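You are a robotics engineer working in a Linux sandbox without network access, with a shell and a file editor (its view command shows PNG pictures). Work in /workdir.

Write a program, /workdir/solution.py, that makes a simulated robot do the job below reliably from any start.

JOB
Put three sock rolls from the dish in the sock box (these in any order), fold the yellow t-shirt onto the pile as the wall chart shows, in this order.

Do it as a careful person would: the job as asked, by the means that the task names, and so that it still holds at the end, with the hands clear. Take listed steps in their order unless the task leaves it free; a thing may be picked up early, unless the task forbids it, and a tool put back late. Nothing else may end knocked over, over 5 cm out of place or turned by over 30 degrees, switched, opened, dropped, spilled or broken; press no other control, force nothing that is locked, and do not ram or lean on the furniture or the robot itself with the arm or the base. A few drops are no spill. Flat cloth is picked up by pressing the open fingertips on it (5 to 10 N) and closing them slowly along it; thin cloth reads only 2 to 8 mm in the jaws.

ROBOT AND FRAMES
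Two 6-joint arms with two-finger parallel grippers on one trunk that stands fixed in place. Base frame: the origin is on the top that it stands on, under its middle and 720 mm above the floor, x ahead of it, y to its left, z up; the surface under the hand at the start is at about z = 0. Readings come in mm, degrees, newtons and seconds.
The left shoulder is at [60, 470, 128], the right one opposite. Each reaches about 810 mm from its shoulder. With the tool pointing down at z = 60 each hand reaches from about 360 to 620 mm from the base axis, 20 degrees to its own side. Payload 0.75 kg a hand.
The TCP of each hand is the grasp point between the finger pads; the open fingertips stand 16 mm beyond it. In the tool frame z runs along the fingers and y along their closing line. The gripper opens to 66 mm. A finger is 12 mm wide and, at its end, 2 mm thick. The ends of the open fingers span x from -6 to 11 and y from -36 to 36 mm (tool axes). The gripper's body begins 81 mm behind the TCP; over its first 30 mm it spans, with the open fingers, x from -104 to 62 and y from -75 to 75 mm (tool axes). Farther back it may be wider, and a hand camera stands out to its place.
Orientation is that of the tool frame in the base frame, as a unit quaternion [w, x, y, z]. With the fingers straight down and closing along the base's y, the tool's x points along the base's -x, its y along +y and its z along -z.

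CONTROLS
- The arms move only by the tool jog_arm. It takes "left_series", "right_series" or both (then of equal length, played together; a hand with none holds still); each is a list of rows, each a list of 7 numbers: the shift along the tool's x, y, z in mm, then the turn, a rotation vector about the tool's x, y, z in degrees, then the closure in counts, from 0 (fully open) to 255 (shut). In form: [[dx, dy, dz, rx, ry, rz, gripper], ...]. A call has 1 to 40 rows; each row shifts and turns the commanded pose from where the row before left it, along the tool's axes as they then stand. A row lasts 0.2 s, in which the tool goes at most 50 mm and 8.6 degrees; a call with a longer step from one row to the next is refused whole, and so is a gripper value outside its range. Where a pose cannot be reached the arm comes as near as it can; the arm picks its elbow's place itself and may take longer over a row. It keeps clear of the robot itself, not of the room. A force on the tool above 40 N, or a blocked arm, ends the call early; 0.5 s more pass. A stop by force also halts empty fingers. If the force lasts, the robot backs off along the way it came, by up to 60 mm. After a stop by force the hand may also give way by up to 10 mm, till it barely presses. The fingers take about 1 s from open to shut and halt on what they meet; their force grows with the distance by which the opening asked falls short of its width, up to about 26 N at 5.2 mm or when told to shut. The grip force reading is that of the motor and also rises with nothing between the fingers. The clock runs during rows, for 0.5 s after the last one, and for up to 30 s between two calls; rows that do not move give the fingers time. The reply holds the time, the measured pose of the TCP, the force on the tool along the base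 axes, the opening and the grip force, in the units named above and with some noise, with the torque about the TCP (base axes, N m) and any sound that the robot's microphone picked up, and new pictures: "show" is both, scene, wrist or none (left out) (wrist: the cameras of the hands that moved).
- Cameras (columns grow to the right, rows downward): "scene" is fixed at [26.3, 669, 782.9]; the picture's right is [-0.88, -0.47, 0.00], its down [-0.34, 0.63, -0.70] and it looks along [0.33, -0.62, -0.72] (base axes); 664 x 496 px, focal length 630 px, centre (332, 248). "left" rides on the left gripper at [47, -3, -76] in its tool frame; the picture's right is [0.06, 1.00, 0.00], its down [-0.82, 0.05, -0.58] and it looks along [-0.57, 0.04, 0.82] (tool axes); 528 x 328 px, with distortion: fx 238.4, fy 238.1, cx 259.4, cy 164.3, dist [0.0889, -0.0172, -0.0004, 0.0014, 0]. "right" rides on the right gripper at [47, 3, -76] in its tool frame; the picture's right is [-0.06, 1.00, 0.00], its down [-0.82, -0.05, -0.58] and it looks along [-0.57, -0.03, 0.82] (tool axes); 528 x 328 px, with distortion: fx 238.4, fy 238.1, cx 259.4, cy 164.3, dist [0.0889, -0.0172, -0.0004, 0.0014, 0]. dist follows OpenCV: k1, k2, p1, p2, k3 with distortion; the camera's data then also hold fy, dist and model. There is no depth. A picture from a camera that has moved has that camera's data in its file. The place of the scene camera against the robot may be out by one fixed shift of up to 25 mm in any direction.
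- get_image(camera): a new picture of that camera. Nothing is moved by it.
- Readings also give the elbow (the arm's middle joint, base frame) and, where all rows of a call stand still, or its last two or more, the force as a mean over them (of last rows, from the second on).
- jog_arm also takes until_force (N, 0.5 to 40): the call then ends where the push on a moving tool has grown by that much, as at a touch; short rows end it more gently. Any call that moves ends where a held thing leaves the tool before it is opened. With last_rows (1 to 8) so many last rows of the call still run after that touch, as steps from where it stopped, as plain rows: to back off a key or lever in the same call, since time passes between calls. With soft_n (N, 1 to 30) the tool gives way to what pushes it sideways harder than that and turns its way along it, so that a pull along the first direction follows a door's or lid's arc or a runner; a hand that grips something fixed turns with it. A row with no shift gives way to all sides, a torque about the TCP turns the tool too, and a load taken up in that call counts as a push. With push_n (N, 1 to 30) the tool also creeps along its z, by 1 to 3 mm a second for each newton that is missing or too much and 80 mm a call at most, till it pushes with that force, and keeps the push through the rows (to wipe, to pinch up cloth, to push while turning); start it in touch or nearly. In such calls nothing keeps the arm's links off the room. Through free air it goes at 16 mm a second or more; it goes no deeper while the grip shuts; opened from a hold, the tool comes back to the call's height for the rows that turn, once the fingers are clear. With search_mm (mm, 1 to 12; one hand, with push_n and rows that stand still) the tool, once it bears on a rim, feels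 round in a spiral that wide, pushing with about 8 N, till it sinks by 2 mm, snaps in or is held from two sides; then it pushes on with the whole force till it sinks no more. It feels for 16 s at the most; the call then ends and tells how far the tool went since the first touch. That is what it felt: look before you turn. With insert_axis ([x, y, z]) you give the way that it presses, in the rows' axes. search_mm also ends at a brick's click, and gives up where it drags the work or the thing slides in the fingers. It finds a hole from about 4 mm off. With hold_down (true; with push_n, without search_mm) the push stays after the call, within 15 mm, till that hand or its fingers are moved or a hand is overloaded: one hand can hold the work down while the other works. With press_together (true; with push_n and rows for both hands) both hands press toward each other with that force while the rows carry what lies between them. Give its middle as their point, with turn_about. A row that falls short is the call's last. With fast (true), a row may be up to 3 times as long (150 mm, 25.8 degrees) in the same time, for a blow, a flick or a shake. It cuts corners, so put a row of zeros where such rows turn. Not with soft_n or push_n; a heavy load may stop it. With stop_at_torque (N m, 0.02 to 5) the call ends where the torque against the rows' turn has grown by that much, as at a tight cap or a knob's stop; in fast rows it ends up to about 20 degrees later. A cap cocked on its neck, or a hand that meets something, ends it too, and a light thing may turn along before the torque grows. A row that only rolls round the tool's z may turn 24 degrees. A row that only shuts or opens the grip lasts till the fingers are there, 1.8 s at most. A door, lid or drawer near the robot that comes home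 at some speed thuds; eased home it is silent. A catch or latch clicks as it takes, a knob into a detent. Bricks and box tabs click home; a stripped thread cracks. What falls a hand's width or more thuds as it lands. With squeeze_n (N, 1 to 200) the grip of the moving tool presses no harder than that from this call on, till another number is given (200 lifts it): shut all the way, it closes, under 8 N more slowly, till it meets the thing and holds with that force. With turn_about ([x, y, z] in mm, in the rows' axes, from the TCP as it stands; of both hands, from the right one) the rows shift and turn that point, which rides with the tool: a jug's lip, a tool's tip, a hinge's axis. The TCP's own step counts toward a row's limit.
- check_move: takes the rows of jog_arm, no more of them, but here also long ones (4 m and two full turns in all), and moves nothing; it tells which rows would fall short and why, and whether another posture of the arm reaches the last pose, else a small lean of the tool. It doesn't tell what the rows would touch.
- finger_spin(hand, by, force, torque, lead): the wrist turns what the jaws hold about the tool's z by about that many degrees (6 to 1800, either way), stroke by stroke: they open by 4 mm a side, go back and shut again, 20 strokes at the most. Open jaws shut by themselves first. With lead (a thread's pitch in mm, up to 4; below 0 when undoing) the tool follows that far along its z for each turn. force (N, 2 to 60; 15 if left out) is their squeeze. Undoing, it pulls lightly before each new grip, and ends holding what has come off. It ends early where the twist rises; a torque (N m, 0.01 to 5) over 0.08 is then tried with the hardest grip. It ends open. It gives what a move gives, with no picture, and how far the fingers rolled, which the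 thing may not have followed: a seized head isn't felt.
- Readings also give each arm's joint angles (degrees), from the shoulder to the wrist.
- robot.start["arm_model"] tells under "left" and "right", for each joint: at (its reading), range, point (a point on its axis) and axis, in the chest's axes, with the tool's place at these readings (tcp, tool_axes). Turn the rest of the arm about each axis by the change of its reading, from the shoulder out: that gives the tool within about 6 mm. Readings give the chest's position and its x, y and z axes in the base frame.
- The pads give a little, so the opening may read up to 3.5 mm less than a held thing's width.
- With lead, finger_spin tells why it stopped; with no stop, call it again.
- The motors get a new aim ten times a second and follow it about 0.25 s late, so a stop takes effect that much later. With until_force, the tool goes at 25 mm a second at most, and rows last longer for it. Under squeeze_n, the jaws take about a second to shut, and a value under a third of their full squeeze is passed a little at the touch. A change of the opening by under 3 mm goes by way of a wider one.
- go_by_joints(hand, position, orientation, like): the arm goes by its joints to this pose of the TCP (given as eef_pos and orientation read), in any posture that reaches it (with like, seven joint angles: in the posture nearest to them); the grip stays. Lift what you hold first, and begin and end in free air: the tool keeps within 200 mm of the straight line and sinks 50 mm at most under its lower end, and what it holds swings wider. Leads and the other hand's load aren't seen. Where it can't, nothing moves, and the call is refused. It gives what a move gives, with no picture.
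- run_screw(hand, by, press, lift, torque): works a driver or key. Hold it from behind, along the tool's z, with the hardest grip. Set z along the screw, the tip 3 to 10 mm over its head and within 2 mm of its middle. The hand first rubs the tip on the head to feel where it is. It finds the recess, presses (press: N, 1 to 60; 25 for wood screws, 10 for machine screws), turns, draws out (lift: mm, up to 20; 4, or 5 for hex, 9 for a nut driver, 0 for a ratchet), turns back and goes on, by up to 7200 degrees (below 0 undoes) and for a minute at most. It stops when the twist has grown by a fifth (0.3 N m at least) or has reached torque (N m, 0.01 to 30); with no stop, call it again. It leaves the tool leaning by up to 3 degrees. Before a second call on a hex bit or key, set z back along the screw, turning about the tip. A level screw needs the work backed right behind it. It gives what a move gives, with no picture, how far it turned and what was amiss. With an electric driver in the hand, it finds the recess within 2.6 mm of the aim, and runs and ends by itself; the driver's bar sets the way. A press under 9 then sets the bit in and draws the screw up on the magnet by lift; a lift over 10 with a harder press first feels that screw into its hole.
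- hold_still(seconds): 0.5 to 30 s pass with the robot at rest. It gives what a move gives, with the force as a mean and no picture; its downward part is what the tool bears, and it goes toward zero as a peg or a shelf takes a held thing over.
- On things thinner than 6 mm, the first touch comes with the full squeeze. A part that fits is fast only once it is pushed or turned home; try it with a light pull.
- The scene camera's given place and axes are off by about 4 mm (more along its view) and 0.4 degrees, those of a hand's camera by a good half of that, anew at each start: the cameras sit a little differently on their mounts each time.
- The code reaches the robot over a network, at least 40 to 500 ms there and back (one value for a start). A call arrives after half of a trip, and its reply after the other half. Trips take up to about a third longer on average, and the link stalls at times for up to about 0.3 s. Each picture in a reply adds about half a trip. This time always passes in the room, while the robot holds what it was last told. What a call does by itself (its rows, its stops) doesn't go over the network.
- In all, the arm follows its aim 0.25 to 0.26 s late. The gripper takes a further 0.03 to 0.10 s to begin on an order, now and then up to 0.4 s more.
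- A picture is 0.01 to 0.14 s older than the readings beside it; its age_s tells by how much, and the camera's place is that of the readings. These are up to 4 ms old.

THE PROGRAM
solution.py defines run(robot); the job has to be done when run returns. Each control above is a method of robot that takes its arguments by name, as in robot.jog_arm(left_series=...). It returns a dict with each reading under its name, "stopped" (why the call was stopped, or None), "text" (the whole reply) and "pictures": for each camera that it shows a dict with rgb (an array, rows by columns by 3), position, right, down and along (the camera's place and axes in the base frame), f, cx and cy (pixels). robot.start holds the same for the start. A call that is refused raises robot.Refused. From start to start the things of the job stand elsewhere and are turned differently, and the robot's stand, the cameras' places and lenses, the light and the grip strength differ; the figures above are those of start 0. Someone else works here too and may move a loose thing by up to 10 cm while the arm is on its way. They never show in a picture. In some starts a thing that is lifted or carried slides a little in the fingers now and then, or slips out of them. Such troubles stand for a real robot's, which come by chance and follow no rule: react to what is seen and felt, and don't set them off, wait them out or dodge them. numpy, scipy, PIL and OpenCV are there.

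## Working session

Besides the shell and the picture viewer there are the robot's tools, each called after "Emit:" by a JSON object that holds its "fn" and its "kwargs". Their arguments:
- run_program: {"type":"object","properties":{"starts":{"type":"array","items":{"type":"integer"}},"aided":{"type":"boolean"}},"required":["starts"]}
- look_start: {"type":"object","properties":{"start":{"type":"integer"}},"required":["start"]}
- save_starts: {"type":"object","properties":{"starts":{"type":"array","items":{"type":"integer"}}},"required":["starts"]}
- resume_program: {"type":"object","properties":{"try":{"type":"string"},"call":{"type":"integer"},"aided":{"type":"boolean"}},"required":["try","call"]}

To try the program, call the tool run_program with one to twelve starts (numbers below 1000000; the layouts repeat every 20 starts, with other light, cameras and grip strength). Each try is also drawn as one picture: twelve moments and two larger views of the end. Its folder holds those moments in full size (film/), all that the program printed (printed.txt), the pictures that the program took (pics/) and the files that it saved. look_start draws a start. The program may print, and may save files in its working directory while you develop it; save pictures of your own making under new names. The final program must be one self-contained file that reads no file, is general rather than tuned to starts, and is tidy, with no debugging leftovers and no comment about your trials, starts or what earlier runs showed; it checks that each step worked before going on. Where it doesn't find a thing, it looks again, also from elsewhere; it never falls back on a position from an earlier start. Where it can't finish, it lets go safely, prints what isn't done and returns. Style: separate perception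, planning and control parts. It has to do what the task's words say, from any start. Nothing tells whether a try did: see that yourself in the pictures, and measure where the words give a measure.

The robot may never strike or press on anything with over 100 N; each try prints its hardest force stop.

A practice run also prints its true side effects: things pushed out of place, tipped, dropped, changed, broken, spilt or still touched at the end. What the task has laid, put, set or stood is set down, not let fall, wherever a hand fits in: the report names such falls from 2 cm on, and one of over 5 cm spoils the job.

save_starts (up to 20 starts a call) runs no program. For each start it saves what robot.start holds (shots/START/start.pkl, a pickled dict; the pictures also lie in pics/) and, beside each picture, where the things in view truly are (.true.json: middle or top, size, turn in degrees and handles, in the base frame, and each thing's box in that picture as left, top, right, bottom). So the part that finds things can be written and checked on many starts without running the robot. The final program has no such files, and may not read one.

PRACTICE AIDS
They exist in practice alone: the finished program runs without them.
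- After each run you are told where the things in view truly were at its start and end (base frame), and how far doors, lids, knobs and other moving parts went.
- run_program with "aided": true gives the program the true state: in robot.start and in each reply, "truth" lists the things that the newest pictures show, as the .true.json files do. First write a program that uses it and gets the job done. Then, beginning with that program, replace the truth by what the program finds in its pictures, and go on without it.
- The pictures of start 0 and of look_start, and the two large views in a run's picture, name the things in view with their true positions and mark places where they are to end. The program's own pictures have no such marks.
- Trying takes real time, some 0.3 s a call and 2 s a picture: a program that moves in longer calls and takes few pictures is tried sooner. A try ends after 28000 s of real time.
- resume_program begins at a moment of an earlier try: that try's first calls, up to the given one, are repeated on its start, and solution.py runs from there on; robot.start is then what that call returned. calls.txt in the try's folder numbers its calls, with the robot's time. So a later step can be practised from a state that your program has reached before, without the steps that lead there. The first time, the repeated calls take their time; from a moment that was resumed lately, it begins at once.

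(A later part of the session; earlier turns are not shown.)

```bash
cd /workdir && sed -n 1,420p src/20_perception.py
```

```text
# ---------------------------------------------------------------------------
# Perception: pictures and calibration
# ---------------------------------------------------------------------------

# A finger's corners in tool axes, y counted outward from its pad.
FINGER = np.array([[-7, -1.5, 17], [12, -1.5, 17], [-7, 4, 17], [12, 4, 17],
                   [-40, 10, -58], [31, 6, -58], [-40, 40, -58], [31, 30, -58]], float)


def disc(radius):
    return cv2.getStructuringElement(cv2.MORPH_ELLIPSE, (2 * radius + 1,) * 2)


def opened(mask, radius):
    return cv2.morphologyEx(mask.astype(np.uint8), cv2.MORPH_OPEN, disc(radius)) > 0


def grown(mask, radius):
    return cv2.dilate(mask.astype(np.uint8), disc(radius)) > 0


def blobs(mask, least):
    """The connected parts of a mask with at least so many cells, largest first."""
    _, labels, stats, _ = cv2.connectedComponentsWithStats(mask.astype(np.uint8))
    sizes = stats[:, cv2.CC_STAT_AREA]
    return [labels == k for k in np.argsort(-sizes) if k > 0 and sizes[k] >= least]


class View:
    """A hand camera's picture, placed by the arm's calibrated joints."""

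    def __init__(self, picture, arm, joints, gap):
        self.rgb, self.arm, self.joints = np.asarray(picture["rgb"]), arm, joints
        self.lens = np.array([[picture["f"], 0, picture["cx"]], [0, picture["fy"], picture["cy"]],
                              [0, 0, 1]], float)
        self.distortion = np.array(picture["dist"], float)
        tool = arm.forward(joints)
        self.mount = Pose(tool.axes.T @ (picture["position"] - tool.tip),
                          tool.axes.T @ np.array([picture[k] for k in ("right", "down", "along")]).T)
        self.clear = self._clear_of_fingers(gap)
        self.glare = self.rgb[..., 0] >= 250  # redder than the picture can show

    def camera(self):
        tool = self.arm.forward(self.joints + self.arm.offsets)
        twist, shift = self.arm.camera_error.reshape(2, 3)
        return tool.tip + tool.axes @ (self.mount.tip + shift), tool.axes @ self.mount.axes @ turn(*twist)

    def _pixels(self, seen):
        """Pixels of points given in the camera's axes."""
        flat = seen[..., :2] / np.maximum(seen[..., 2:], 1.0)
        r2 = np.minimum((flat * flat).sum(-1, keepdims=True), 3.0)
        flat = flat * (1 + self.distortion[0] * r2 + self.distortion[1] * r2 * r2)
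        return flat * self.lens.diagonal()[:2] + self.lens[:2, 2]

    def _clear_of_fingers(self, gap):
        clear = np.pad(np.ones(np.subtract(self.rgb.shape[:2], 2), np.uint8), 1)
        for side in (1, -1):
            corners = (FINGER + [0, gap / 2, 0]) * [1, side, 1] - TIP
            pixels = self._pixels((corners - self.mount.tip) @ self.mount.axes)
            cv2.fillConvexPoly(clear, cv2.convexHull(pixels.astype(np.int32)), 0)
        return clear > 0

    def project(self, points):
        origin, axes = self.camera()
        return self._pixels((points - origin) @ axes)

    def bearings(self, pixels):
        """Unit rays through pixels, in the camera's axes."""
        flat = cv2.undistortPoints(np.reshape(pixels, (-1, 1, 2)).astype(float), self.lens, self.distortion)
        rays = np.c_[flat[:, 0], np.ones(len(flat))]
        return rays / np.linalg.norm(rays, axis=1, keepdims=True)

    def tints(self):
        """The log ratios red to green and green to blue, which shadows hardly change."""
        return -np.diff(np.log(cv2.GaussianBlur(self.rgb.astype(np.float32), (0, 0), 0.8) + 6))

    def robot_parts(self):
        """Pixels that show the fingers or something else dark and grey."""
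        red, yellow = np.moveaxis(self.tints(), 2, 0)
        dark = (self.rgb.max(2) < 62) & (np.abs(red - 0.1) < 0.22) & (np.abs(yellow - 0.1) < 0.25)
        return ~self.clear | opened(dark, 3)

    def sample(self, image, points):
        """The image's values where the points of a two-dimensional array appear; 0 outside."""
        pixels = np.clip(self.project(points), -9, 9999).astype(np.float32)
        return cv2.remap(image.astype(np.float32), pixels[..., 0], pixels[..., 1], cv2.INTER_LINEAR)


def common_rays(views):
    """Pairs of rays to the same spot from two views, as view indices and bearings."""
    sift, matcher = cv2.SIFT_create(nfeatures=900, contrastThreshold=0.02), cv2.BFMatcher()
    features = {}
    for index, view in enumerate(views):
        usable = ~grown(view.robot_parts(), 5)
        points, marks = sift.detectAndCompute(view.rgb[..., 1].copy(), usable.astype(np.uint8))
        if len(points) > 1:
            features[index] = view.bearings([p.pt for p in points]), np.sqrt(marks)
    pairs = []
    for i, j in combinations(features, 2):
        for best, second in matcher.knnMatch(features[i][1], features[j][1], k=2):
            if best.distance < 0.75 * second.distance:
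                pairs.append((i, j, features[i][0][best.queryIdx], features[j][0][best.trainIdx]))
    return [np.array(column) for column in zip(*pairs)]


def calibrate(views, arms):
    """Set the joint and camera errors at which the rays to common spots meet; tell how many do."""
    first, second, bearings_a, bearings_b = common_rays(views)
    likely = np.tile([0.8, 0.4, 0.4, 2.0, 1.5, 2.5] + [0.15] * 3 + [1.5] * 3, len(arms))

    def misses(errors):
        for arm, part in zip(arms, errors.reshape(-1, 2, 6)):
            arm.offsets, arm.camera_error = part
        origins, axes = map(np.array, zip(*(view.camera() for view in views)))
        a = np.einsum("nij,nj->ni", axes[first], bearings_a)
        b = np.einsum("nij,nj->ni", axes[second], bearings_b)
        base = origins[second] - origins[first]
        plane_a, plane_b = np.cross(base, a), np.cross(base, b)
        return np.degrees((plane_a * b).sum(1) / np.sqrt((plane_a ** 2 + plane_b ** 2).sum(1) + 1))

    errors = np.zeros(len(likely))
    for slack in (4.0, 2.0, 1.0, 0.5, 0.3, 0.2, 0.2, 0.2):
        excess = (misses(errors) / slack) ** 2
        weights = 1 / (slack * np.sqrt((1 + excess) * (1 + excess / 4)))
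        errors = least_squares(lambda x: np.r_[weights * misses(x), x / likely], errors,
                               x_scale=likely, max_nfev=4).x
    return int((np.abs(misses(errors)) < 0.3).sum())


# ---------------------------------------------------------------------------
# Perception: things on the table
# ---------------------------------------------------------------------------

CELL = 2.0
GRID = np.stack(np.meshgrid(np.arange(-60, 690, CELL), np.arange(-640, 590, CELL), 0.0,
                            indexing="ij"), -1)[:, :, 0]

# Positive where a pixel's tints, less the table's, are those of the colour.
COLOURS = {
    "yellow": lambda red, yellow: yellow - 0.27,
    "red": lambda red, yellow: np.minimum(red - 0.36, -yellow),
    "pink": lambda red, yellow: np.minimum(red - 0.05, -yellow - 0.22),
    "blue": lambda red, yellow: -red - 0.36,
    "neither shirt nor table": lambda red, yellow: np.maximum(-red - 0.25, -yellow - 0.17),
}
SOCK_AREA, SOCK_MIDDLE, BOX_RIM, PILE_TOP = 2500.0, 22.0, 55.0, 42.0

# The spread shirt's outline on one side, along and across from the middle of the hem.
HALF_WIDTH, SHIRT_LENGTH = 156.0, 428.0
HEM_END = [(0, 0), (0, HALF_WIDTH), (110, HALF_WIDTH)]
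INSIDE_FLANK = [(110, 148), (258, 148), (380, 126)]
COLLAR_END = [(415, 0), (SHIRT_LENGTH, 55), (398, 120)]
SLEEVE_TIP = (325, 232)
HALF_SHIRT = np.array([(0, 0), (0, HALF_WIDTH), (245, HALF_WIDTH), (245, 182), SLEEVE_TIP, (392, 133),
                       (SHIRT_LENGTH, 55), (415, 0)])

NECKLINE_SHOWS = 1.5

Block = namedtuple("Block", "frame length width")


def learn_table_tint(views, arm):
    red, yellow, clear, glare = np.array([
        view.sample(np.dstack([view.tints(), view.clear, view.glare]), GRID[80:350:4, 50:570:4])
        for view in views if view.arm is arm]).T
    usual = np.median(yellow[clear > 0.99])
    bare = (clear > 0.99) & (np.abs(yellow - usual) < 0.08)
    arm.table_tint = np.array([np.median(red[bare & (glare <= glare[bare].min())]), usual])


def colour_score(view, colour):
    red, yellow = np.moveaxis(view.tints() - view.arm.table_tint, 2, 0)
    return COLOURS[colour](red + 0.35 * (view.glare & (yellow < -0.2)), yellow)


def colour_at(view, colour, points):
    """For a two-dimensional array of points: 1 where the colour shows, -1 where another, 0 unseen."""
    layers = view.sample(np.dstack([colour_score(view, colour), ~grown(view.robot_parts(), 1)]), points)
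    return (np.sign(layers[..., 0]) * (layers[..., 1] > 0.99)).astype(np.int8)


def top_view(view, colour, z=0.0):
    """Where the colour shows on the table's grid, raised to a height."""
    return colour_at(view, colour, GRID + z * UP)


def agreed(views, colour, z):
    """Where some view shows the colour and none shows another."""
    seen = np.array([top_view(view, colour, z) for view in views])
    return (seen.max(0) > 0) & (seen.min(0) >= 0)


def cells_at(points):
    cells = np.clip((np.asarray(points)[..., :2] - GRID[0, 0, :2]) / CELL, 0, np.subtract(GRID.shape[:2], 1))
    return tuple(cells.round().astype(int).T)


def outline_points(*polylines):
    """Evenly spaced (along, across) points on half outlines and on their mirror images."""
    legs = [np.linspace(a, b, int(length(np.subtract(b, a)) / 10), endpoint=False)
            for line in polylines for a, b in zip(line, line[1:])]
    return np.concatenate(legs + [leg * [1, -1] for leg in legs])


class Patch:
    """A connected area on the table's grid."""

    def __init__(self, mask):
        self.mask = mask
        self.area, self.centre = mask.sum() * CELL ** 2, GRID[mask].mean(0)
        contours, _ = cv2.findContours(mask.astype(np.uint8), cv2.RETR_EXTERNAL, cv2.CHAIN_APPROX_NONE)
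        self.contour = max(contours, key=len)
        self.rim = tuple(self.contour[:, 0, ::-1].T)
        self.outline = GRID[self.rim]

    def corners(self):
        hull = cv2.approxPolyDP(cv2.convexHull(self.contour), 5 / CELL, True)
        return GRID[tuple(hull[:, 0, ::-1].T)]

    def covers(self, points):
        return self.mask[cells_at(points)]

    def extreme(self, toward, near=None, within=np.inf):
        """The outline's farthest point in a direction, optionally only of those near a place."""
        points = self.outline
        if near is not None:
            distances = np.linalg.norm(points - at_height(near), axis=1)
            points = points[distances <= max(within, distances.min() + 5)]
        return points[points @ toward >= (points @ toward).max() - 1.5].mean(0)

    def exit(self, start, toward):
        """Where a line through a point, followed in a direction, last leaves the patch."""
        line = Frame(start, heading(toward))
        along, across = line.local(self.outline)
        return line.point(along[np.abs(across) <= np.abs(across).min() + 3].max())

    def fit(self, frame, template):
        """The frame near the given one that lays the template on the outline, and the gaps."""
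        tree = cKDTree(self.outline)

        def gaps(x):
            return tree.query(Frame(x, x[2]).place(template))[0]

        x = minimize(lambda x: np.log1p((gaps(x) / 6) ** 2).mean(), [*frame.origin[:2], frame.yaw],
                     method="Nelder-Mead", options={"xatol": 0.1, "initial_simplex": np.add(
                         [*frame.origin[:2], frame.yaw], np.eye(4, 3) * [8, 8, 2])}).x
        return Frame(x, x[2]), gaps(x)


def largest_patch(mask, least_area):
    parts = blobs(opened(mask, 1), least_area / CELL ** 2)
    return Patch(parts[0]) if parts else None


def find_block(view, colour, low, high):
    """The rectangle round a coloured thing that reaches from one height to another."""
    seen = top_view(view, colour, high)
    patch = largest_patch(seen > 0, 14000)
    if patch is None:
        return None
    upper = patch.outline[~grown(seen == 0, 2)[patch.rim]]
    if len(upper) < 0.85 * len(patch.outline):
        return None
    origin = view.camera()[0]
    lower = origin + (upper - origin) * (origin[2] - low) / (origin[2] - high)

    def reaches(yaw):
        """How far the outline's rays are sure to be from the middle, toward the four sides."""
        sides = np.array([direction(yaw + angle) for angle in (0, 90, 180, 270)]).T
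        return np.minimum((upper - patch.centre) @ sides, (lower - patch.centre) @ sides)

    yaw = cv2.minAreaRect(patch.outline[:, :2].astype(np.float32))[2]
    yaw = least_squares(lambda x: (reaches(x[0]) - x[1:]).max(1),
                        [yaw, *np.percentile(reaches(yaw), 92, axis=0)], loss="cauchy", f_scale=2).x[0]
    front, left, back, right = np.percentile(reaches(yaw), 97, axis=0)
    middle = Frame(patch.centre, yaw).point((front - back) / 2, (left - right) / 2)
    if front + back > left + right:
        return Block(Frame(middle, yaw), front + back, left + right)
    return Block(Frame(middle, yaw + 90), left + right, front + back)


def find_box(view):
    return find_block(view, "blue", 0.0, BOX_RIM)


def find_socks(view):
    """A frame for each sock roll that is seen whole, along its length."""
    seen, socks = top_view(view, "red", SOCK_MIDDLE), []
    unseen = grown(view.sample(view.clear, GRID + SOCK_MIDDLE * UP) < 0.99, 1)
    for blob in blobs(opened(seen > 0, 2), 0.5 * SOCK_AREA / CELL ** 2):
        points = GRID[blob]
        ray = unit(view.camera()[0] - points.mean(0))
        count = max(1, round(len(points) * CELL ** 2 * ray[2] / SOCK_AREA))
        if count > 3 or unseen[blob].sum() > 12:
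            continue
        _, labels, _ = cv2.kmeans(points.astype(np.float32), count, None,
                                  (cv2.TERM_CRITERIA_MAX_ITER, 20, 0), 4, cv2.KMEANS_PP_CENTERS)
        for part in (points[labels[:, 0] == k] for k in range(count)):
            slant = ray[:2] / ray[2] * 9.0  # the roll's height smears it along the line of sight
            spread = np.cov(part[:, :2].T) - np.outer(slant, slant)
            socks.append(Frame(part.mean(0), heading(np.linalg.eigh(spread)[1][:, 1])))
    return socks


def find_neckline(view, shirt, z=3.0, leeway=14):
    """How clearly a thin dark line follows the deep curve of the collar's front, and where across."""
    half = 56 + leeway
    spots = np.stack(np.meshgrid(np.arange(320.0, 420), np.arange(-half, half + 1), indexing="ij"), -1)
    shade = np.log(view.sample(view.rgb[..., 1], shirt.place(spots) + z * UP) + 6)
    lines = cv2.GaussianBlur(shade, (0, 0), 3.0) - cv2.GaussianBlur(shade, (0, 0), 1.2)
    across, middles = np.arange(-36, 37), np.arange(-leeway, leeway + 1, 2)
    curves = [[lines[low + (bend * across ** 2).astype(int), half + middle + across] for middle in middles]
              for low in range(42 - leeway, 40 + leeway) for bend in (0.009, 0.011, 0.0135)]
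    strengths = np.percentile(curves, 35, axis=2).max(0) / max(np.median(np.abs(lines)), 1e-3)
    return strengths.max(), middles[strengths.argmax()]


def find_collar(view, folded, z):
    """The neckline at the end that a folded shirt's frame points at."""
    return find_neckline(view, Frame(folded.frame.point(folded.length / 2 - SHIRT_LENGTH), folded.frame.yaw), z, 24)


def find_pile(view):
    """The top shirt of the pile, its frame pointing at the collar."""
    pile = find_block(view, "pink", PILE_TOP - 16, PILE_TOP - 5)
    if pile is None:
        return None
    turned = pile._replace(frame=Frame(pile.frame.origin, pile.frame.yaw + 180))
    return max(pile, turned, key=lambda way_round: find_collar(view, way_round, PILE_TOP - 2))


class Clutter:
    """Where other things stand on the table. What the shirt covers stays as it was last seen."""

    def __init__(self):
        self.distances = np.full(GRID.shape[:2], np.inf)

    def update(self, views, cloth):
        taken = opened(agreed(views, "neither shirt nor table", 8.0), 3)
        taken |= (self.distances == 0) & grown(cloth.mask, 3)
        self.distances = CELL * cv2.distanceTransform((~taken).astype(np.uint8), cv2.DIST_L2, 5)

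    def room(self, points):
        return self.distances[cells_at(points)]


# ---------------------------------------------------------------------------
# Perception: the shirt
# ---------------------------------------------------------------------------

def find_cloth(views, z=4.0):
    return largest_patch(agreed(views, "yellow", z), 6000)


def hangs_under(view, tip):
    """Whether cloth hangs in the air under a point."""
    spots = np.array([[tip + [x, 0, -z] for x in range(-90, 91, 10)] for z in range(200, 321, 20)])
    return (colour_at(view, "yellow", spots) > 0).mean() > 0.1


def refine_cloth(cloth, view, z=4.0):
    """The footprint with what a view from close by shows of it put in."""
    seen = top_view(view, "yellow", z)
    near = np.linalg.norm(GRID - at_height(view.camera()[0]), axis=2) < 150
    return largest_patch(np.where(near & (seen != 0), seen > 0, cloth.mask), 6000) or cloth


def find_lie(cloth):
    """The frame of the whole shirt that contains the cloth and shares most of its outline."""
    corner = np.array([-400, -600])
    polygon = (np.r_[HALF_SHIRT, HALF_SHIRT[::-1] * [1, -1]] - corner) / CELL
    inside = cv2.fillPoly(np.zeros((600, 600), np.uint8), [polygon[:, ::-1].astype(np.int32)], 1)
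    depth, distance = (CELL * cv2.distanceTransform(mask, cv2.DIST_L2, 5) for mask in (inside, 1 - inside))
    merit = np.exp(-((depth + distance) / 11) ** 2) - np.clip((distance - 8) / 20, 0, 1.5)
    centres = np.stack(np.meshgrid(range(110, 350, 8), range(-96, 97, 8)), -1).reshape(-1, 1, 2)
    fits = []
    for frame in (Frame(cloth.centre, yaw) for yaw in range(0, 360, 6)):
        cells = np.clip((np.transpose(frame.local(cloth.outline[::6])) + centres - corner) / CELL, 0, 599)
        merits = merit[tuple(cells.astype(int).T)].mean(0)
        fits.append((merits.max(), Frame(frame.point(*-centres[merits.argmax(), 0]), frame.yaw)))
    return max(fits, key=lambda fit: fit[0])[1]


def find_hem(cloth):
    """A frame at a square end of the hem's width that faces the robot, pointing into the cloth."""
    best, least = None, 6.5
    for a, b in combinations(cloth.corners() if cloth.area > 65000 else [], 2):
        frame = Frame((a + b) / 2, wrap(heading(b - a) + 90, 180))
        if (abs(length(b - a) - 2 * HALF_WIDTH) < 50 and abs(frame.yaw) < 40
                and frame.local(cloth.outline)[0].min() > -45):
            frame, gaps = cloth.fit(frame, outline_points(HEM_END))
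            if gaps.mean() < least:
                best, least = frame, gaps.mean()
    log("hem", best and (round(least, 1), best.origin, round(best.yaw)), cloth.area)  #DEV
    return best


def find_flat_shirt(cloth, hem, slack):
    """The frame from the hem's middle toward the collar, if the body lies flat."""
    frame, gaps = cloth.fit(hem, outline_points(HEM_END, COLLAR_END))
    lacking = 1 - cloth.covers(frame.place(outline_points(INSIDE_FLANK))).mean()
    log("body", frame.origin, round(frame.yaw, 1), gaps.mean().round(1), round(lacking, 2))  #DEV
    return frame if gaps.mean() < 4.5 * slack and lacking < 0.07 * slack ** 2 else None


def edge_distance(view, start, outward):
    """How far from a point the cloth ends in a direction, seen from close by; None if hidden."""
    spots = np.stack(np.meshgrid(np.arange(45.0, 140), np.arange(-30.0, 31, 5)), -1)
    seen = colour_at(view, "yellow", Frame(start, heading(outward)).place(spots) + 11 * UP)
    ends = [spots[0, k, 0] for line in seen for k in np.flatnonzero(np.diff(line) == -2)[-1:]]
    return float(np.median(ends)) if len(ends) > 3 else None


def find_oblong(cloth, yaw):
    """The rectangle of folded cloth, pointing roughly at a yaw, and how far the outline strays."""
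    def strays(x):
        along, across = Frame(x, x[2]).local(cloth.outline)
        return np.maximum(np.abs(along) - x[3], np.abs(across) - x[4])

    reaches = np.percentile(np.abs(Frame(cloth.centre, yaw).local(cloth.outline)), 80, axis=1)
```

```bash
cd /workdir && sed -n 420,470p src/20_perception.py; cat src/30_planning.py
```

```text
    reaches = np.percentile(np.abs(Frame(cloth.centre, yaw).local(cloth.outline)), 80, axis=1)
    x = least_squares(strays, [*cloth.centre[:2], yaw, *reaches], loss="cauchy", f_scale=3).x
    frame = Frame(x, x[2])
    collar = np.percentile(frame.local(cloth.outline)[0], 98)
    log("OBLONG", frame.point((collar - x[3]) / 2)[:2], np.array([frame.yaw, collar + x[3], 2 * x[4], strays(x).max(), strays(x).min()]))  #DEV
    return Block(Frame(frame.point((collar - x[3]) / 2), x[2]), collar + x[3], 2 * x[4]), strays(x).max()


def long_axis(cloth, yaw):
    """The heading of the cloth's longer side that is nearer to a yaw."""
    _, (first, second), angle = cv2.minAreaRect(cloth.outline[:, :2].astype(np.float32))
    return yaw + wrap(angle + 90 * (second > first) - yaw, 180)


def find_upper_face(views, cloth, base):
    """Points on the cloth, at the heights above a base at which the views agree."""
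    def grain(view):
        shade = np.log(view.rgb[..., :2].astype(np.float32) + 6).mean(2)
        fine = cv2.GaussianBlur(shade, (0, 0), 0.7) - cv2.GaussianBlur(shade, (0, 0), 3.0)
        return np.dstack([np.tanh(fine / 0.03), ~grown(view.robot_parts(), 4)])

    window = tuple(slice(max(0, cells.min() - 5), cells.max() + 5) for cells in cloth.rim)
    grains, heights, mismatch = [grain(view) for view in views], np.arange(-4.0, 72, 2), []
    for z in base + heights:
        seen = [view.sample(image, GRID[window] + z * UP).T for view, image in zip(views, grains)]
        sums = sum((a[1] * b[1] > 0.99) * np.array([(a[0] - b[0]) ** 2, a[0] ** 2 + b[0] ** 2])
                   for a, b in combinations(seen, 2))
        mismatch.append(np.divide(*gaussian_filter(sums + 1e-7, (0, 2.6, 2.6))).T)
    best = (mismatch + gaussian_filter(mismatch, (2, 6, 6))).argmin(0)
    inner = ~grown(~cloth.mask, 6)[window]
    return GRID[window][inner] + gaussian_filter(median_filter(heights[best], 7), 1.5)[inner, None] * UP


Packet = namedtuple("Packet", "frame length width stray lump peak collar")


def find_packet(views, yaw, base):
    """The folded shirt on a base: its rectangle, what sticks out and stands up, its collar's offset."""
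    cloth = find_cloth(views[-1:], base + 18)
    if cloth is None:
        return None
    block, stray = find_oblong(cloth, yaw)
    face = find_upper_face(views, cloth, base)
    peak = face[face[:, 2].argmax()]
    strength, collar = find_collar(views[-1], block, base + 16)
    log("PACKET", base, np.array([*block[1:], stray, cloth.area / block[1] / block[2] * 100, peak[2], np.median(face[:, 2]), strength, collar]))  #DEV
    return Packet(*block, stray, peak[2] - np.median(face[:, 2]), peak,
                  collar if strength > NECKLINE_SHOWS else np.inf)
# ---------------------------------------------------------------------------
# Planning
# ---------------------------------------------------------------------------

# Postures of the left arm, mirrored by the right: varied views of the room, and the whole table.
SURVEY = [(-12, -34, 121, -7, 37, 41), (3, -12, 101, -53, 101, 12), (-50, -21, 118, 17, 44, -1),
          (-23, 8, 42, -4, 97, -3), (-33, 9, 48, -14, 107, -19), (-50, -7, 55, 3, 117, -30),
          (-60, -24, 93, 59, 64, -58), (-53, -23, 95, -15, 72, -49), (-39, -25, 115, -29, 25, -72)]
OVERVIEW = (-19, -11, 38, -59, 100, -140)
ACROSS_THE_TABLE = (-68, 34, 38, -20, 33, -155)
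CAMERA = np.array([47.0, 0.0, -76.0]) - TIP  # from the fingertips, tool axes
SIGHT = unit(np.array([-0.67, 0.0, 0.74]))  # the camera's clearest line between the open fingers

WORK_PLACE = np.array([320.0, -40.0, 0.0])
# What the cloth covers when it is more than a heap, when its lie can be guessed, and when that is plain.
LOOSE_AREA, OPEN_AREA, PLAIN_AREA = 50000.0, 85000.0, 112000.0
WIDEST_SPAN, SAFE_SPAN = 420.0, 270.0  # what the two sleeves allow, and what any two corners do

CHEST_FOLD, HEM_FOLD = 93.0, 78.0  # from the middle of the shirt to its side folds
CHEST = 315.0  # from the hem to where the sleeves are folded in
TIP_INSET = 22.0  # how far inside an outer point the cloth is pinched
FINGER_ROOM = 32.0  # what a fingertip on the table keeps from other things
RIGHT_LIMIT = -638.0  # the y that no part of the right hand may pass

# A hold on an edge of the cloth: the inner finger stands `depth` inside the edge point.
# With a dip the hand leans outward, so that the outer fingertip is the lower one.
Pinch = namedtuple("Pinch", "edge outward depth gap pitch dip", defaults=[26, 36, 0, 0])


def viewing_pose(arm, target, distance, yaw, pitch):
    """A pose from which the target shows between the open fingers."""
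    axes = turn(z=yaw) @ turn(y=180 - pitch)
    for _ in range(3):
        pose = arm.pose(target - axes @ (CAMERA + distance * SIGHT), yaw, pitch)
        axes = pose.axes
    return pose


def top_pose(arm, target, distance, slant=0.0):
    return viewing_pose(arm, target, distance, arm.azimuth(target) + 148 * arm.side, slant - 36)


def is_inside(block, point):
    along, across = block.frame.local(point)
    return abs(along) < block.length / 2 - 5 and abs(across) < block.width / 2 - 5


def has_moved(before, now):
    return (length(now.frame.origin - before.frame.origin) > 14
            or abs(wrap(now.frame.yaw - before.frame.yaw, 180)) > 10)


def free_slot(box, socks):
    """The first of three places along the box that has room, else the roomiest."""
    slots = [box.frame.point(share * (box.length / 2 - 53)) for share in (-1, 0, 1)]
    slots.sort(key=lambda slot: slot[1])
    return max(slots, key=lambda slot: min([48] + [length(slot - sock.origin) for sock in socks]))


def middle_line(clutter):
    """The y on which to lay the shirt out so that its sleeves keep clear of other things."""
    def room(y):
        tips = [(x, y + side * 225) for x in (435, 485) for side in (1, -1)]
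        return min(FINGER_ROOM + 15, clutter.room(tips).min())

    return max(np.arange(-20.0, -90, -5), key=room)


def is_well_placed(shirt, clutter):
    return abs(shirt.yaw) < 10 and length(shirt.point(SHIRT_LENGTH / 2) - [364, middle_line(clutter), 0]) < 55


def kept_clear(pinch, clutter):
    """The pinch moved into the cloth until its fingers have room beside other things, or None."""
    for shift in range(0, 50, 4):
        edge = pinch.edge - shift * pinch.outward
        if clutter.room([edge + (gap - pinch.depth) * pinch.outward for gap in (0, pinch.gap)]).min() >= FINGER_ROOM:
            return pinch._replace(edge=edge)
    return None


def pinch_pose(arm, pinch, z):
    middle = pinch.edge - pinch.outward * (pinch.depth - pinch.gap / 2)
    yaw = arm.easy_yaw(middle, heading(pinch.outward) + 90)
    return arm.pose(at_height(middle, z), yaw, pinch.pitch, -pinch.dip * (direction(yaw + 90) @ pinch.outward))


def nearest_hold(arm, cloth, clutter, point):
    """The point of the outline nearest to the given one where the arm has reach and room, or None."""
    points = cloth.outline
    outward = points - cloth.centre
    spots = points - TIP_INSET * outward / np.linalg.norm(outward, axis=1, keepdims=True)
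    points = points[(np.linalg.norm(spots - at_height(arm.shoulder), axis=1) < 690) & (spots[:, 0] > 110)
                    & (spots[:, 0] < 595) & (clutter.room(spots) > FINGER_ROOM + 20)]
    return points[np.linalg.norm(points - point, axis=1).argmin()] if len(points) else None


def holds_near(hands, cloth, clutter, points):
    """For each hand an outer point of the cloth near one of the two given, or None."""
    tips = {hand: nearest_hold(hand.arm, cloth, clutter, point) for hand, point in share_out(hands, points).items()}
    a, b = tips.values()
    return tips if a is not None and b is not None and length(b - a) > 150 else None


def holds_on_heap(hands, cloth, clutter, whim):
    """Two far corners of a heap, not both at the far end, where the last holds come to lie."""
    def merit(tips):
        a, b = tips.values()
        span = length(b - a)
        return min(span, WIDEST_SPAN - span / 3) - 200 * (min(a[0], b[0]) > 440) + whim * np.random.random()

    choices = (holds_near(hands, cloth, clutter, pair) for pair in combinations(cloth.corners(), 2))
    return max(filter(None, choices), key=merit, default=None)


def trailing_corners(cloth, way):
    """The two corners that hung lowest when the cloth was drawn out a way along x."""
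    return [cloth.extreme(unit(np.array([-way, side, 0.0]))) for side in (0.8, -0.8)]


def both_sides(frame, along, across):
    return [frame.point(along, across), frame.point(along, -across)]


def share_out(hands, points):
    """A point for each hand, such that the arms do not cross."""
    def ways(order):
        return sum(length(point - hand.arm.shoulder) for hand, point in zip(hands, order))

    return dict(zip(hands, min(permutations(points), key=ways)))


def tip_pinch(arm, cloth, tip):
    """A hold just inside an outer point of rumpled cloth."""
    outward = unit(tip - cloth.centre)
    spot = cloth.extreme(outward, tip, 30) - TIP_INSET * outward
    return Pinch(spot, direction(arm.azimuth(spot) + 90), 20, 40, 20)


def side_of(frame, hand):
    """The level direction across the frame toward a hand's own side."""
    return frame.across * np.sign(frame.across[1] * hand.side)


def hem_corner(cloth, shirt, outward):
    return cloth.extreme(unit(outward - shirt.along), shirt.origin + HALF_WIDTH * outward, 60)


def hem_pinch(cloth, hem, outward):
    inside = hem_corner(cloth, hem, outward) - 18 * outward + 30 * hem.along
    return Pinch(cloth.exit(inside, -hem.along), -hem.along, pitch=15)


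def collar_pinch(cloth, folded, outward):
    """A hold on folded cloth at its collar end, beside the collar."""
    side = cloth.exit(folded.frame.point(folded.length / 2 - 45), outward)
    return Pinch(cloth.exit(side - 20 * outward, folded.frame.along), folded.frame.along, 41, 50, 28, 6)


def pair_poses(hands, middle, span, pitch):
    """Both hands facing each other across the table, their jaws closing fore and aft.

    They bow the cloth a little, so that its sides curl toward the table when it is drawn to the robot.
    """
    return {hand: hand.arm.pose(np.add(middle, [0, hand.side * span / 2, 0]), -80 * hand.side, pitch)
            for hand in hands}


def laying_path(way):
    """The (x, z, pitch) of hands that lower a hanging cloth and draw it out along x."""
    start, end = (580, 168) if way < 0 else (125, 552)
    return [(start + 25 * way, 470, 60), (start, 420, 55), (start + 100 * way, 320, 45),
            (start + 280 * way, 140, 30), (end - 70 * way, 50, 25), (end, 14, 25)]


def quarter_turn_path():
    """The (middle, heading from the right hand to the left, pitch) that sets hanging cloth down crosswise."""
    return [((360, -50, 300), 90, 40), ((335, -70, 380), 120, 55), ((335, -100, 380), 150, 55),
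            ((335, -170, 350), 180, 58), ((335, -135, 200), 183, 42), ((335, -50, 60), 185, 25),
            ((335, -10, 14), 185, 20)]


def arc(start, end, rise, points=8):
    """Half an ellipse from one point over to another, `rise` times as high as a half circle."""
    angles = np.linspace(0, np.pi, points + 1)[1:]
    return [start + (end - start) * (1 - np.cos(t)) / 2 + UP * rise * np.sin(t) * length(end - start) / 2
            for t in angles]


def sleeve_pinch(cloth, shirt, outward):
    return Pinch(cloth.exit(shirt.point(CHEST), outward), outward)


def flank_pinch(cloth, shirt, outward):
    inside = hem_corner(cloth, shirt, outward) + 20 * shirt.along - 30 * outward
    return Pinch(cloth.exit(inside, outward), outward, 22, 32)


def rolling_path(start, end):
    """The (point, lean) of hands that take one end of the cloth low over the rest."""
    return [(at_height(start + share * (end - start), z), lean) for share, z, lean in
            ((0.06, 55, 0), (0.2, 90, 4), (0.5, 108, 8), (0.85, 89, 11), (0.96, 58, 12), (1, 32, 12))]


def place_beside(pile):
    """Where the folded shirt should lie to be drawn sideways onto the pile."""
    ahead = pile.ahead()
    return Frame((np.clip(ahead.point(0, 400)[0], 280, 410), -70),
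                 pile.yaw - ahead.yaw + np.clip(ahead.yaw, -15, 15))


def side_pose(arm, tip, frame, tilt):
    """A pose for holding the right side of folded cloth, the fingers tilted toward its middle."""
    return arm.pose(tip, frame.yaw, 0, tilt)


def tilt_within_limit(tip, tilt):
    """The tilt, up to the one wished, at which the right hand stays inside the side limit."""
    angles = np.radians(np.arange(tilt + 1))
    sticks_out = np.maximum(216 * np.sin(angles) + 42, 115 * np.sin(angles) + 78 * np.cos(angles))
    return np.degrees(angles[tip[1] - sticks_out > RIGHT_LIMIT].max(initial=0))


def dragging_path():
    """The (way still to go, z, tilt) of the hand that draws folded cloth up onto the pile."""
    return [(235, 50, 45), (185, 95, 45), (125, 125, 45), (55, 115, 40), (12, 84, 20), (0, 68, 10)]
```

```bash
cd /workdir && cat src/40_control.py
```

```text
# ---------------------------------------------------------------------------
# Control
# ---------------------------------------------------------------------------

WIDE = 66.0  # the jaws' full opening
PRESS = 11.0  # the force reading, friction included, with which fingertips press on cloth
SAFE_HEIGHT = 170.0
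ROW_SHIFT, ROW_TURN, ROWS_PER_CALL = 49.5, 8.5, 40

Sample = namedtuple("Sample", "joints gap touching")


class StepFailed(Exception):
    """A step did not have its effect; the job looks again and carries on from what it sees."""


def standoff(arm, pose):
    """A pose above another one and a little toward the arm's own side."""
    inward = np.clip(200 - arm.side * pose.tip[1], 0, 90)
    return arm.pose(at_height(pose.tip, SAFE_HEIGHT) + [0, arm.side * inward, 0], *attitude_of(pose))


def pressing(arm, pose, gap):
    """The aim at which open fingertips press lightly at a pose; a stretched arm gives more."""
    lowest_corner = np.abs(pose.axes[2, :2]) @ [8.5, gap / 2]
    give = 9 * (length((pose.tip - arm.shoulder)[:2]) / 650) ** 2
    return Pose(pose.tip + (lowest_corner + 1 - give) * UP, pose.axes)


class Hand:
    """One gripper: its readings, its aim, and the rows that lead it there."""

    def __init__(self, name, side, reading):
        self.name, self.side, self.arm = name, side, Arm(side)
        self.reading = reading
        self.gap = self.width if self.width > 15 else 0.0
        self.resync()

    def resync(self):
        """Take the measured pose for the commanded one, as the robot does after a stop."""
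        self.command = self.read_pose
        self.joints = self.arm.inverse(self.command)
        self.sense = np.zeros(6)

    def trim(self):
        """At rest in free air, put what the hand is off its aim down to the commanded pose."""
        implied = self.arm.forward(self.arm.inverse(self.read_pose) + self.lag())
        turned = length(turn_between(implied.axes, self.command.axes)) > 1.8
        self.command = implied if turned else Pose(implied.tip, self.command.axes)

    @property
    def read_pose(self):
        axes = Rotation.from_quat(np.roll(self.reading[self.name + "_orientation"], -1)).as_matrix()
        return Pose(self.reading[self.name + "_eef_pos"] + axes @ TIP, axes)

    @property
    def tip(self):
        return self.arm.forward(self.arm.inverse(self.read_pose) + self.arm.offsets).tip

    @property
    def aim(self):
        return self.arm.forward(self.joints + self.arm.offsets)

    @property
    def attitude(self):
        return attitude_of(self.aim)

    @property
    def holds(self):
        return self.gap == 0 and self.width > 1.4

    @property
    def width(self):
        return self.reading[self.name + "_width"]

    @property
    def force(self):
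        now = self.reading[self.name + "_wrist_force"]
        return np.array(self.reading.get(self.name + "_mean force", now))

    def shifted(self, shift):
        return Pose(self.aim.tip + shift, self.aim.axes)

    def lag(self):
        """By how much the soft joints trail their command, from weight and friction."""
        q, sense = self.joints, self.sense
        lever = np.sin(np.radians([q[1] + Arm.SLANT, q[1] + q[2]])).mean()
        sag = np.array([0, 0.6 - 2.1 * lever, 0.2 * lever - 0.15, 0, 0, 0])
        friction = np.array([0.2, 0.3 + lever, 0.75 - 0.7 * lever, 0.2, 0.2, 0.2])
        return sag + friction * sense

    def next_row(self, sample):
        """The row toward a sample, and whether it gets there."""
        if not sample.touching:
            self.sense = np.clip(self.sense + (sample.joints - self.joints) / 0.3, -1, 1)
        self.joints = sample.joints
        old, new = self.command, self.arm.forward(self.joints + self.lag())
        tcp = old.tip - old.axes @ TIP
        shift = old.axes.T @ (new.tip - new.axes @ TIP - tcp)
        twist = turn_between(old.axes, new.axes)
        if sample.gap != self.gap and length(shift) < 0.5:
            shift[0] += 1.0  # a row that only works the jaws would wait for them
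        share = 1 / max(1.0, length(shift) / ROW_SHIFT, length(twist) / ROW_TURN)
        shift, twist = np.round(shift * share, 4), np.round(twist * share, 4)
        axes = old.axes @ turn(*twist)
        self.command, self.gap = Pose(tcp + old.axes @ shift + axes @ TIP, axes), sample.gap
        counts = int(np.clip(round(255 * (1 - self.gap / WIDE)), 0, 255))
        return [*shift.tolist(), *twist.tolist(), counts], share == 1


class Motion:
    """A path for one or both hands, put together leg by leg and then run."""

    def __init__(self, rig, hands):
        self.rig = rig
        self.samples = [{hand: Sample(hand.joints, hand.gap, False) for hand in hands}]

    def _add(self, rows, joints_at, gap, touching=False):
        last = self.samples[-1]
        for t in np.arange(1, rows + 1) / rows:
            self.samples.append({
                hand: Sample(joints_at[hand](t) if hand in joints_at else was.joints,
                             was.gap if gap is None else was.gap + t * (gap - was.gap), touching)
                for hand, was in last.items()})
        return self

    def line(self, goals, gap=None, step=42.0, rows=1, touching=False):
        """Take the fingertips straight to their poses, by at most step a row."""
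        def leg(arm, start, shift, twist):
            return lambda t: arm.inverse(
                Pose(start.tip + t * shift, start.axes @ turn(*t * twist))) - arm.offsets

        legs = {}
        for hand, goal in goals.items():
            start = hand.arm.forward(self.samples[-1][hand].joints + hand.arm.offsets)
            shift, twist = goal.tip - start.tip, turn_between(start.axes, goal.axes)
            rows = max(rows, int(np.ceil(max(length(shift) / step, length(twist) / 8))))
            legs[hand] = leg(hand.arm, start, shift, twist)
        return self._add(rows, legs, gap, touching)

    def swing(self, goals, gap=None):
        """Go to the poses through free air with every joint turning evenly."""
        def leg(start, end):
            return lambda t: start + t * (end - start)

        legs, rows = {}, 1
        for hand, goal in goals.items():
            legs[hand] = leg(self.samples[-1][hand].joints, hand.arm.inverse(goal) - hand.arm.offsets)
            way = [hand.arm.forward(legs[hand](t)) for t in np.linspace(0, 1, 7)]
            for a, b in zip(way, way[1:]):
                pace = max(length(b.tip - a.tip) / 46, length(turn_between(a.axes, b.axes)) / 8.2)
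                rows = max(rows, int(np.ceil(6 * pace)))
        return self._add(rows, legs, gap)

    def rest(self, rows=2, gap=None):
        return self._add(rows, {}, gap)

    def settle(self):
        """Run a path that ends in free air, and trim the hands there."""
        self.rest(1).run()
        for hand in self.samples[-1]:
            hand.trim()

    def run(self, keep_hold=True, **options):
        todo = self.samples[1:]
        holders = [hand for hand, sample in self.samples[-1].items() if hand.holds and sample.gap == 0]
        while todo:
            series, done_before, done = {hand: [] for hand in todo[0]}, [], 0
            while done < len(todo) and len(done_before) < ROWS_PER_CALL:
                steps = {hand: hand.next_row(sample) for hand, sample in todo[done].items()}
                for hand, (row, _) in steps.items():
                    series[hand].append(row)
                done_before.append(done)
                done += all(arrived for _, arrived in steps.values())
            stop = self.rig.jog(series, **options)
            if stop:
                row = re.search(r"row (\d+)", stop)
                done = done_before[min(int(row.group(1)), len(done_before)) - 1 if row else -1]
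                for hand in series:
                    hand.command, hand.gap = hand.read_pose, todo[done][hand].gap
            blocked = stop and "left the tool" not in stop
            if blocked or (keep_hold and not all(hand.holds for hand in holders)):
                for hand in series if stop else []:
                    hand.resync()
                raise StepFailed(stop if blocked else "the hold has slipped")
            todo = todo[done:]


class Rig:
    """The robot with its two hands."""

    def __init__(self, robot):
        self.robot = robot
        self.left, self.right = Hand("left", 1, robot.start), Hand("right", -1, robot.start)
        self.hands = (self.left, self.right)

    @property
    def span(self):
        return length(self.left.tip - self.right.tip)

    def motion(self, hands):
        return Motion(self, hands)

    def jog(self, series, **options):
        reply = self.robot.jog_arm(**{hand.name + "_series": rows for hand, rows in series.items()},
                                   **options)
        for hand in self.hands:
            hand.reading = reply
        return reply["stopped"] or ("out of reach" if "out of reach" in reply["text"] else None)

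    def look(self, hand):
        picture = self.robot.get_image(camera=hand.name)["pictures"][hand.name]
        return View(picture, hand.arm, hand.arm.inverse(hand.read_pose), hand.width)

    def look_from(self, poses):
        """Rise clear of the table, go to the poses with open jaws and take their pictures."""
        self.rise(self.motion(poses), poses).swing(poses, gap=WIDE).rest(1).run()
        return [self.look(hand) for hand in poses]

    def postures(self, q):
        return {hand: hand.arm.forward(hand.arm.mirrored(q)) for hand in self.hands}

    @staticmethod
    def rise(motion, hands):
        low = {hand: standoff(hand.arm, hand.aim) for hand in hands if hand.aim.tip[2] < SAFE_HEIGHT - 10}
        return motion.line(low) if low else motion

    def make_room_for(self, hands):
        """Take a hand that has no part in the next step out of the way."""
        for hand in set(self.hands) - set(hands):
            if hand.side * hand.aim.tip[1] < 250 and hand.aim.tip[2] < 550:
                aside = hand.arm.pose(np.array([330.0, 300.0 * hand.side, 260.0]), *hand.attitude)
                self.rise(self.motion([hand]), [hand]).swing({hand: aside}).run()

    def approach(self, poses, gap=WIDE):
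        """Come down on poses from above and from each hand's own side."""
        motion = self.rise(self.motion(poses), poses)
        motion.swing({hand: standoff(hand.arm, pose) for hand, pose in poses.items()}, gap=gap)
        motion.line(poses).settle()

    def press(self, hands, force, step):
        """Bring hands that touch the table to about this force on it, going down by steps at most."""
        for _ in range(4):
            lacking = {hand: force - hand.force[2] for hand in hands}
            deeper = {hand: hand.shifted(-UP * np.clip(lack, lack / 4, step))
                      for hand, lack in lacking.items() if not -6 < lack < 2.5}
            if not deeper:
                break
            self.motion(deeper).line(deeper, touching=True).rest().run()

    def pinch(self, poses, gap, shifts):
        """Press the open fingertips on the cloth and shut them along it, moving on by the shifts."""
        above = {hand: Pose(pose.tip + 32 * UP, pose.axes) for hand, pose in poses.items()}
        down = {hand: pressing(hand.arm, pose, gap) for hand, pose in poses.items()}
        self.motion(poses).line(above, gap=gap, rows=2).line(down, step=12).rest().run()
        self.press(poses, PRESS, 6.0)
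        shut = {hand: hand.shifted(shifts[hand]) for hand in poses}
        self.motion(poses).line(shut, gap=0.0, rows=int(gap / 5), touching=True).rest().run(squeeze_n=200)

    def scoop(self, hand, edge, frame, extra):
        """Grip all layers at the right edge of folded cloth: one finger pins them, the other goes under."""
        tilt, last_tilt, gap, depth = np.add(P["scoop"], [0, 0, extra, extra])
        half_out, half_up = direction(tilt)[:2] * gap / 2

        def pose(inside, z):
            tip = at_height(edge, half_up + z) + frame.across * (half_out + inside)
            return {hand: side_pose(hand.arm, tip, frame, tilt)}

        self.approach(pose(-10, 60), gap=gap)
        self.motion([hand]).line(pose(-8, 32), step=14).settle()
        self.motion([hand]).line(pose(-6, 6), step=9).line(pose(-6, -2), step=5).rest().run()
        self.press([hand], 9.0, 2.5)
        tip = hand.aim.tip + frame.across * (depth + 6 - half_out) - UP * (half_up - 2 - last_tilt / 10)
        shut = {hand: side_pose(hand.arm, tip, frame, last_tilt)}
        self.motion(shut).line(shut, gap=0.0, rows=7, touching=True).rest().run(squeeze_n=200)

    def withdraw(self, ways, gap, far):
        """Open the jaws, draw them off the cloth along the ways, and rise upright."""
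        def moved(distance, z, lean):
            return {hand: hand.arm.pose(hand.aim.tip + distance * way + z * UP,
                                        *np.multiply(hand.attitude, [1, 1, lean]))
                    for hand, way in ways.items()}

        motion = self.motion(ways).line(moved(4, 6, 1), gap=gap, rows=3)
        motion.line(moved(far, 8, 0.6), step=12).line(moved(far, 70, 0), step=25).run()

    def let_go(self, shifts, sweep=1.0, gap=22.0):
        """Open while moving on by the shifts, stroke farther that way, and rise."""
        def moved(share, z):
            return {hand: hand.arm.pose(hand.aim.tip + share * shift + z * UP, *hand.attitude)
                    for hand, shift in shifts.items()}

        motion = self.motion(shifts).line(moved(1, 0), gap=gap, rows=3)
        motion.line(moved(1 + sweep, 0), step=15).line(moved(1 + sweep, 70)).run()
```

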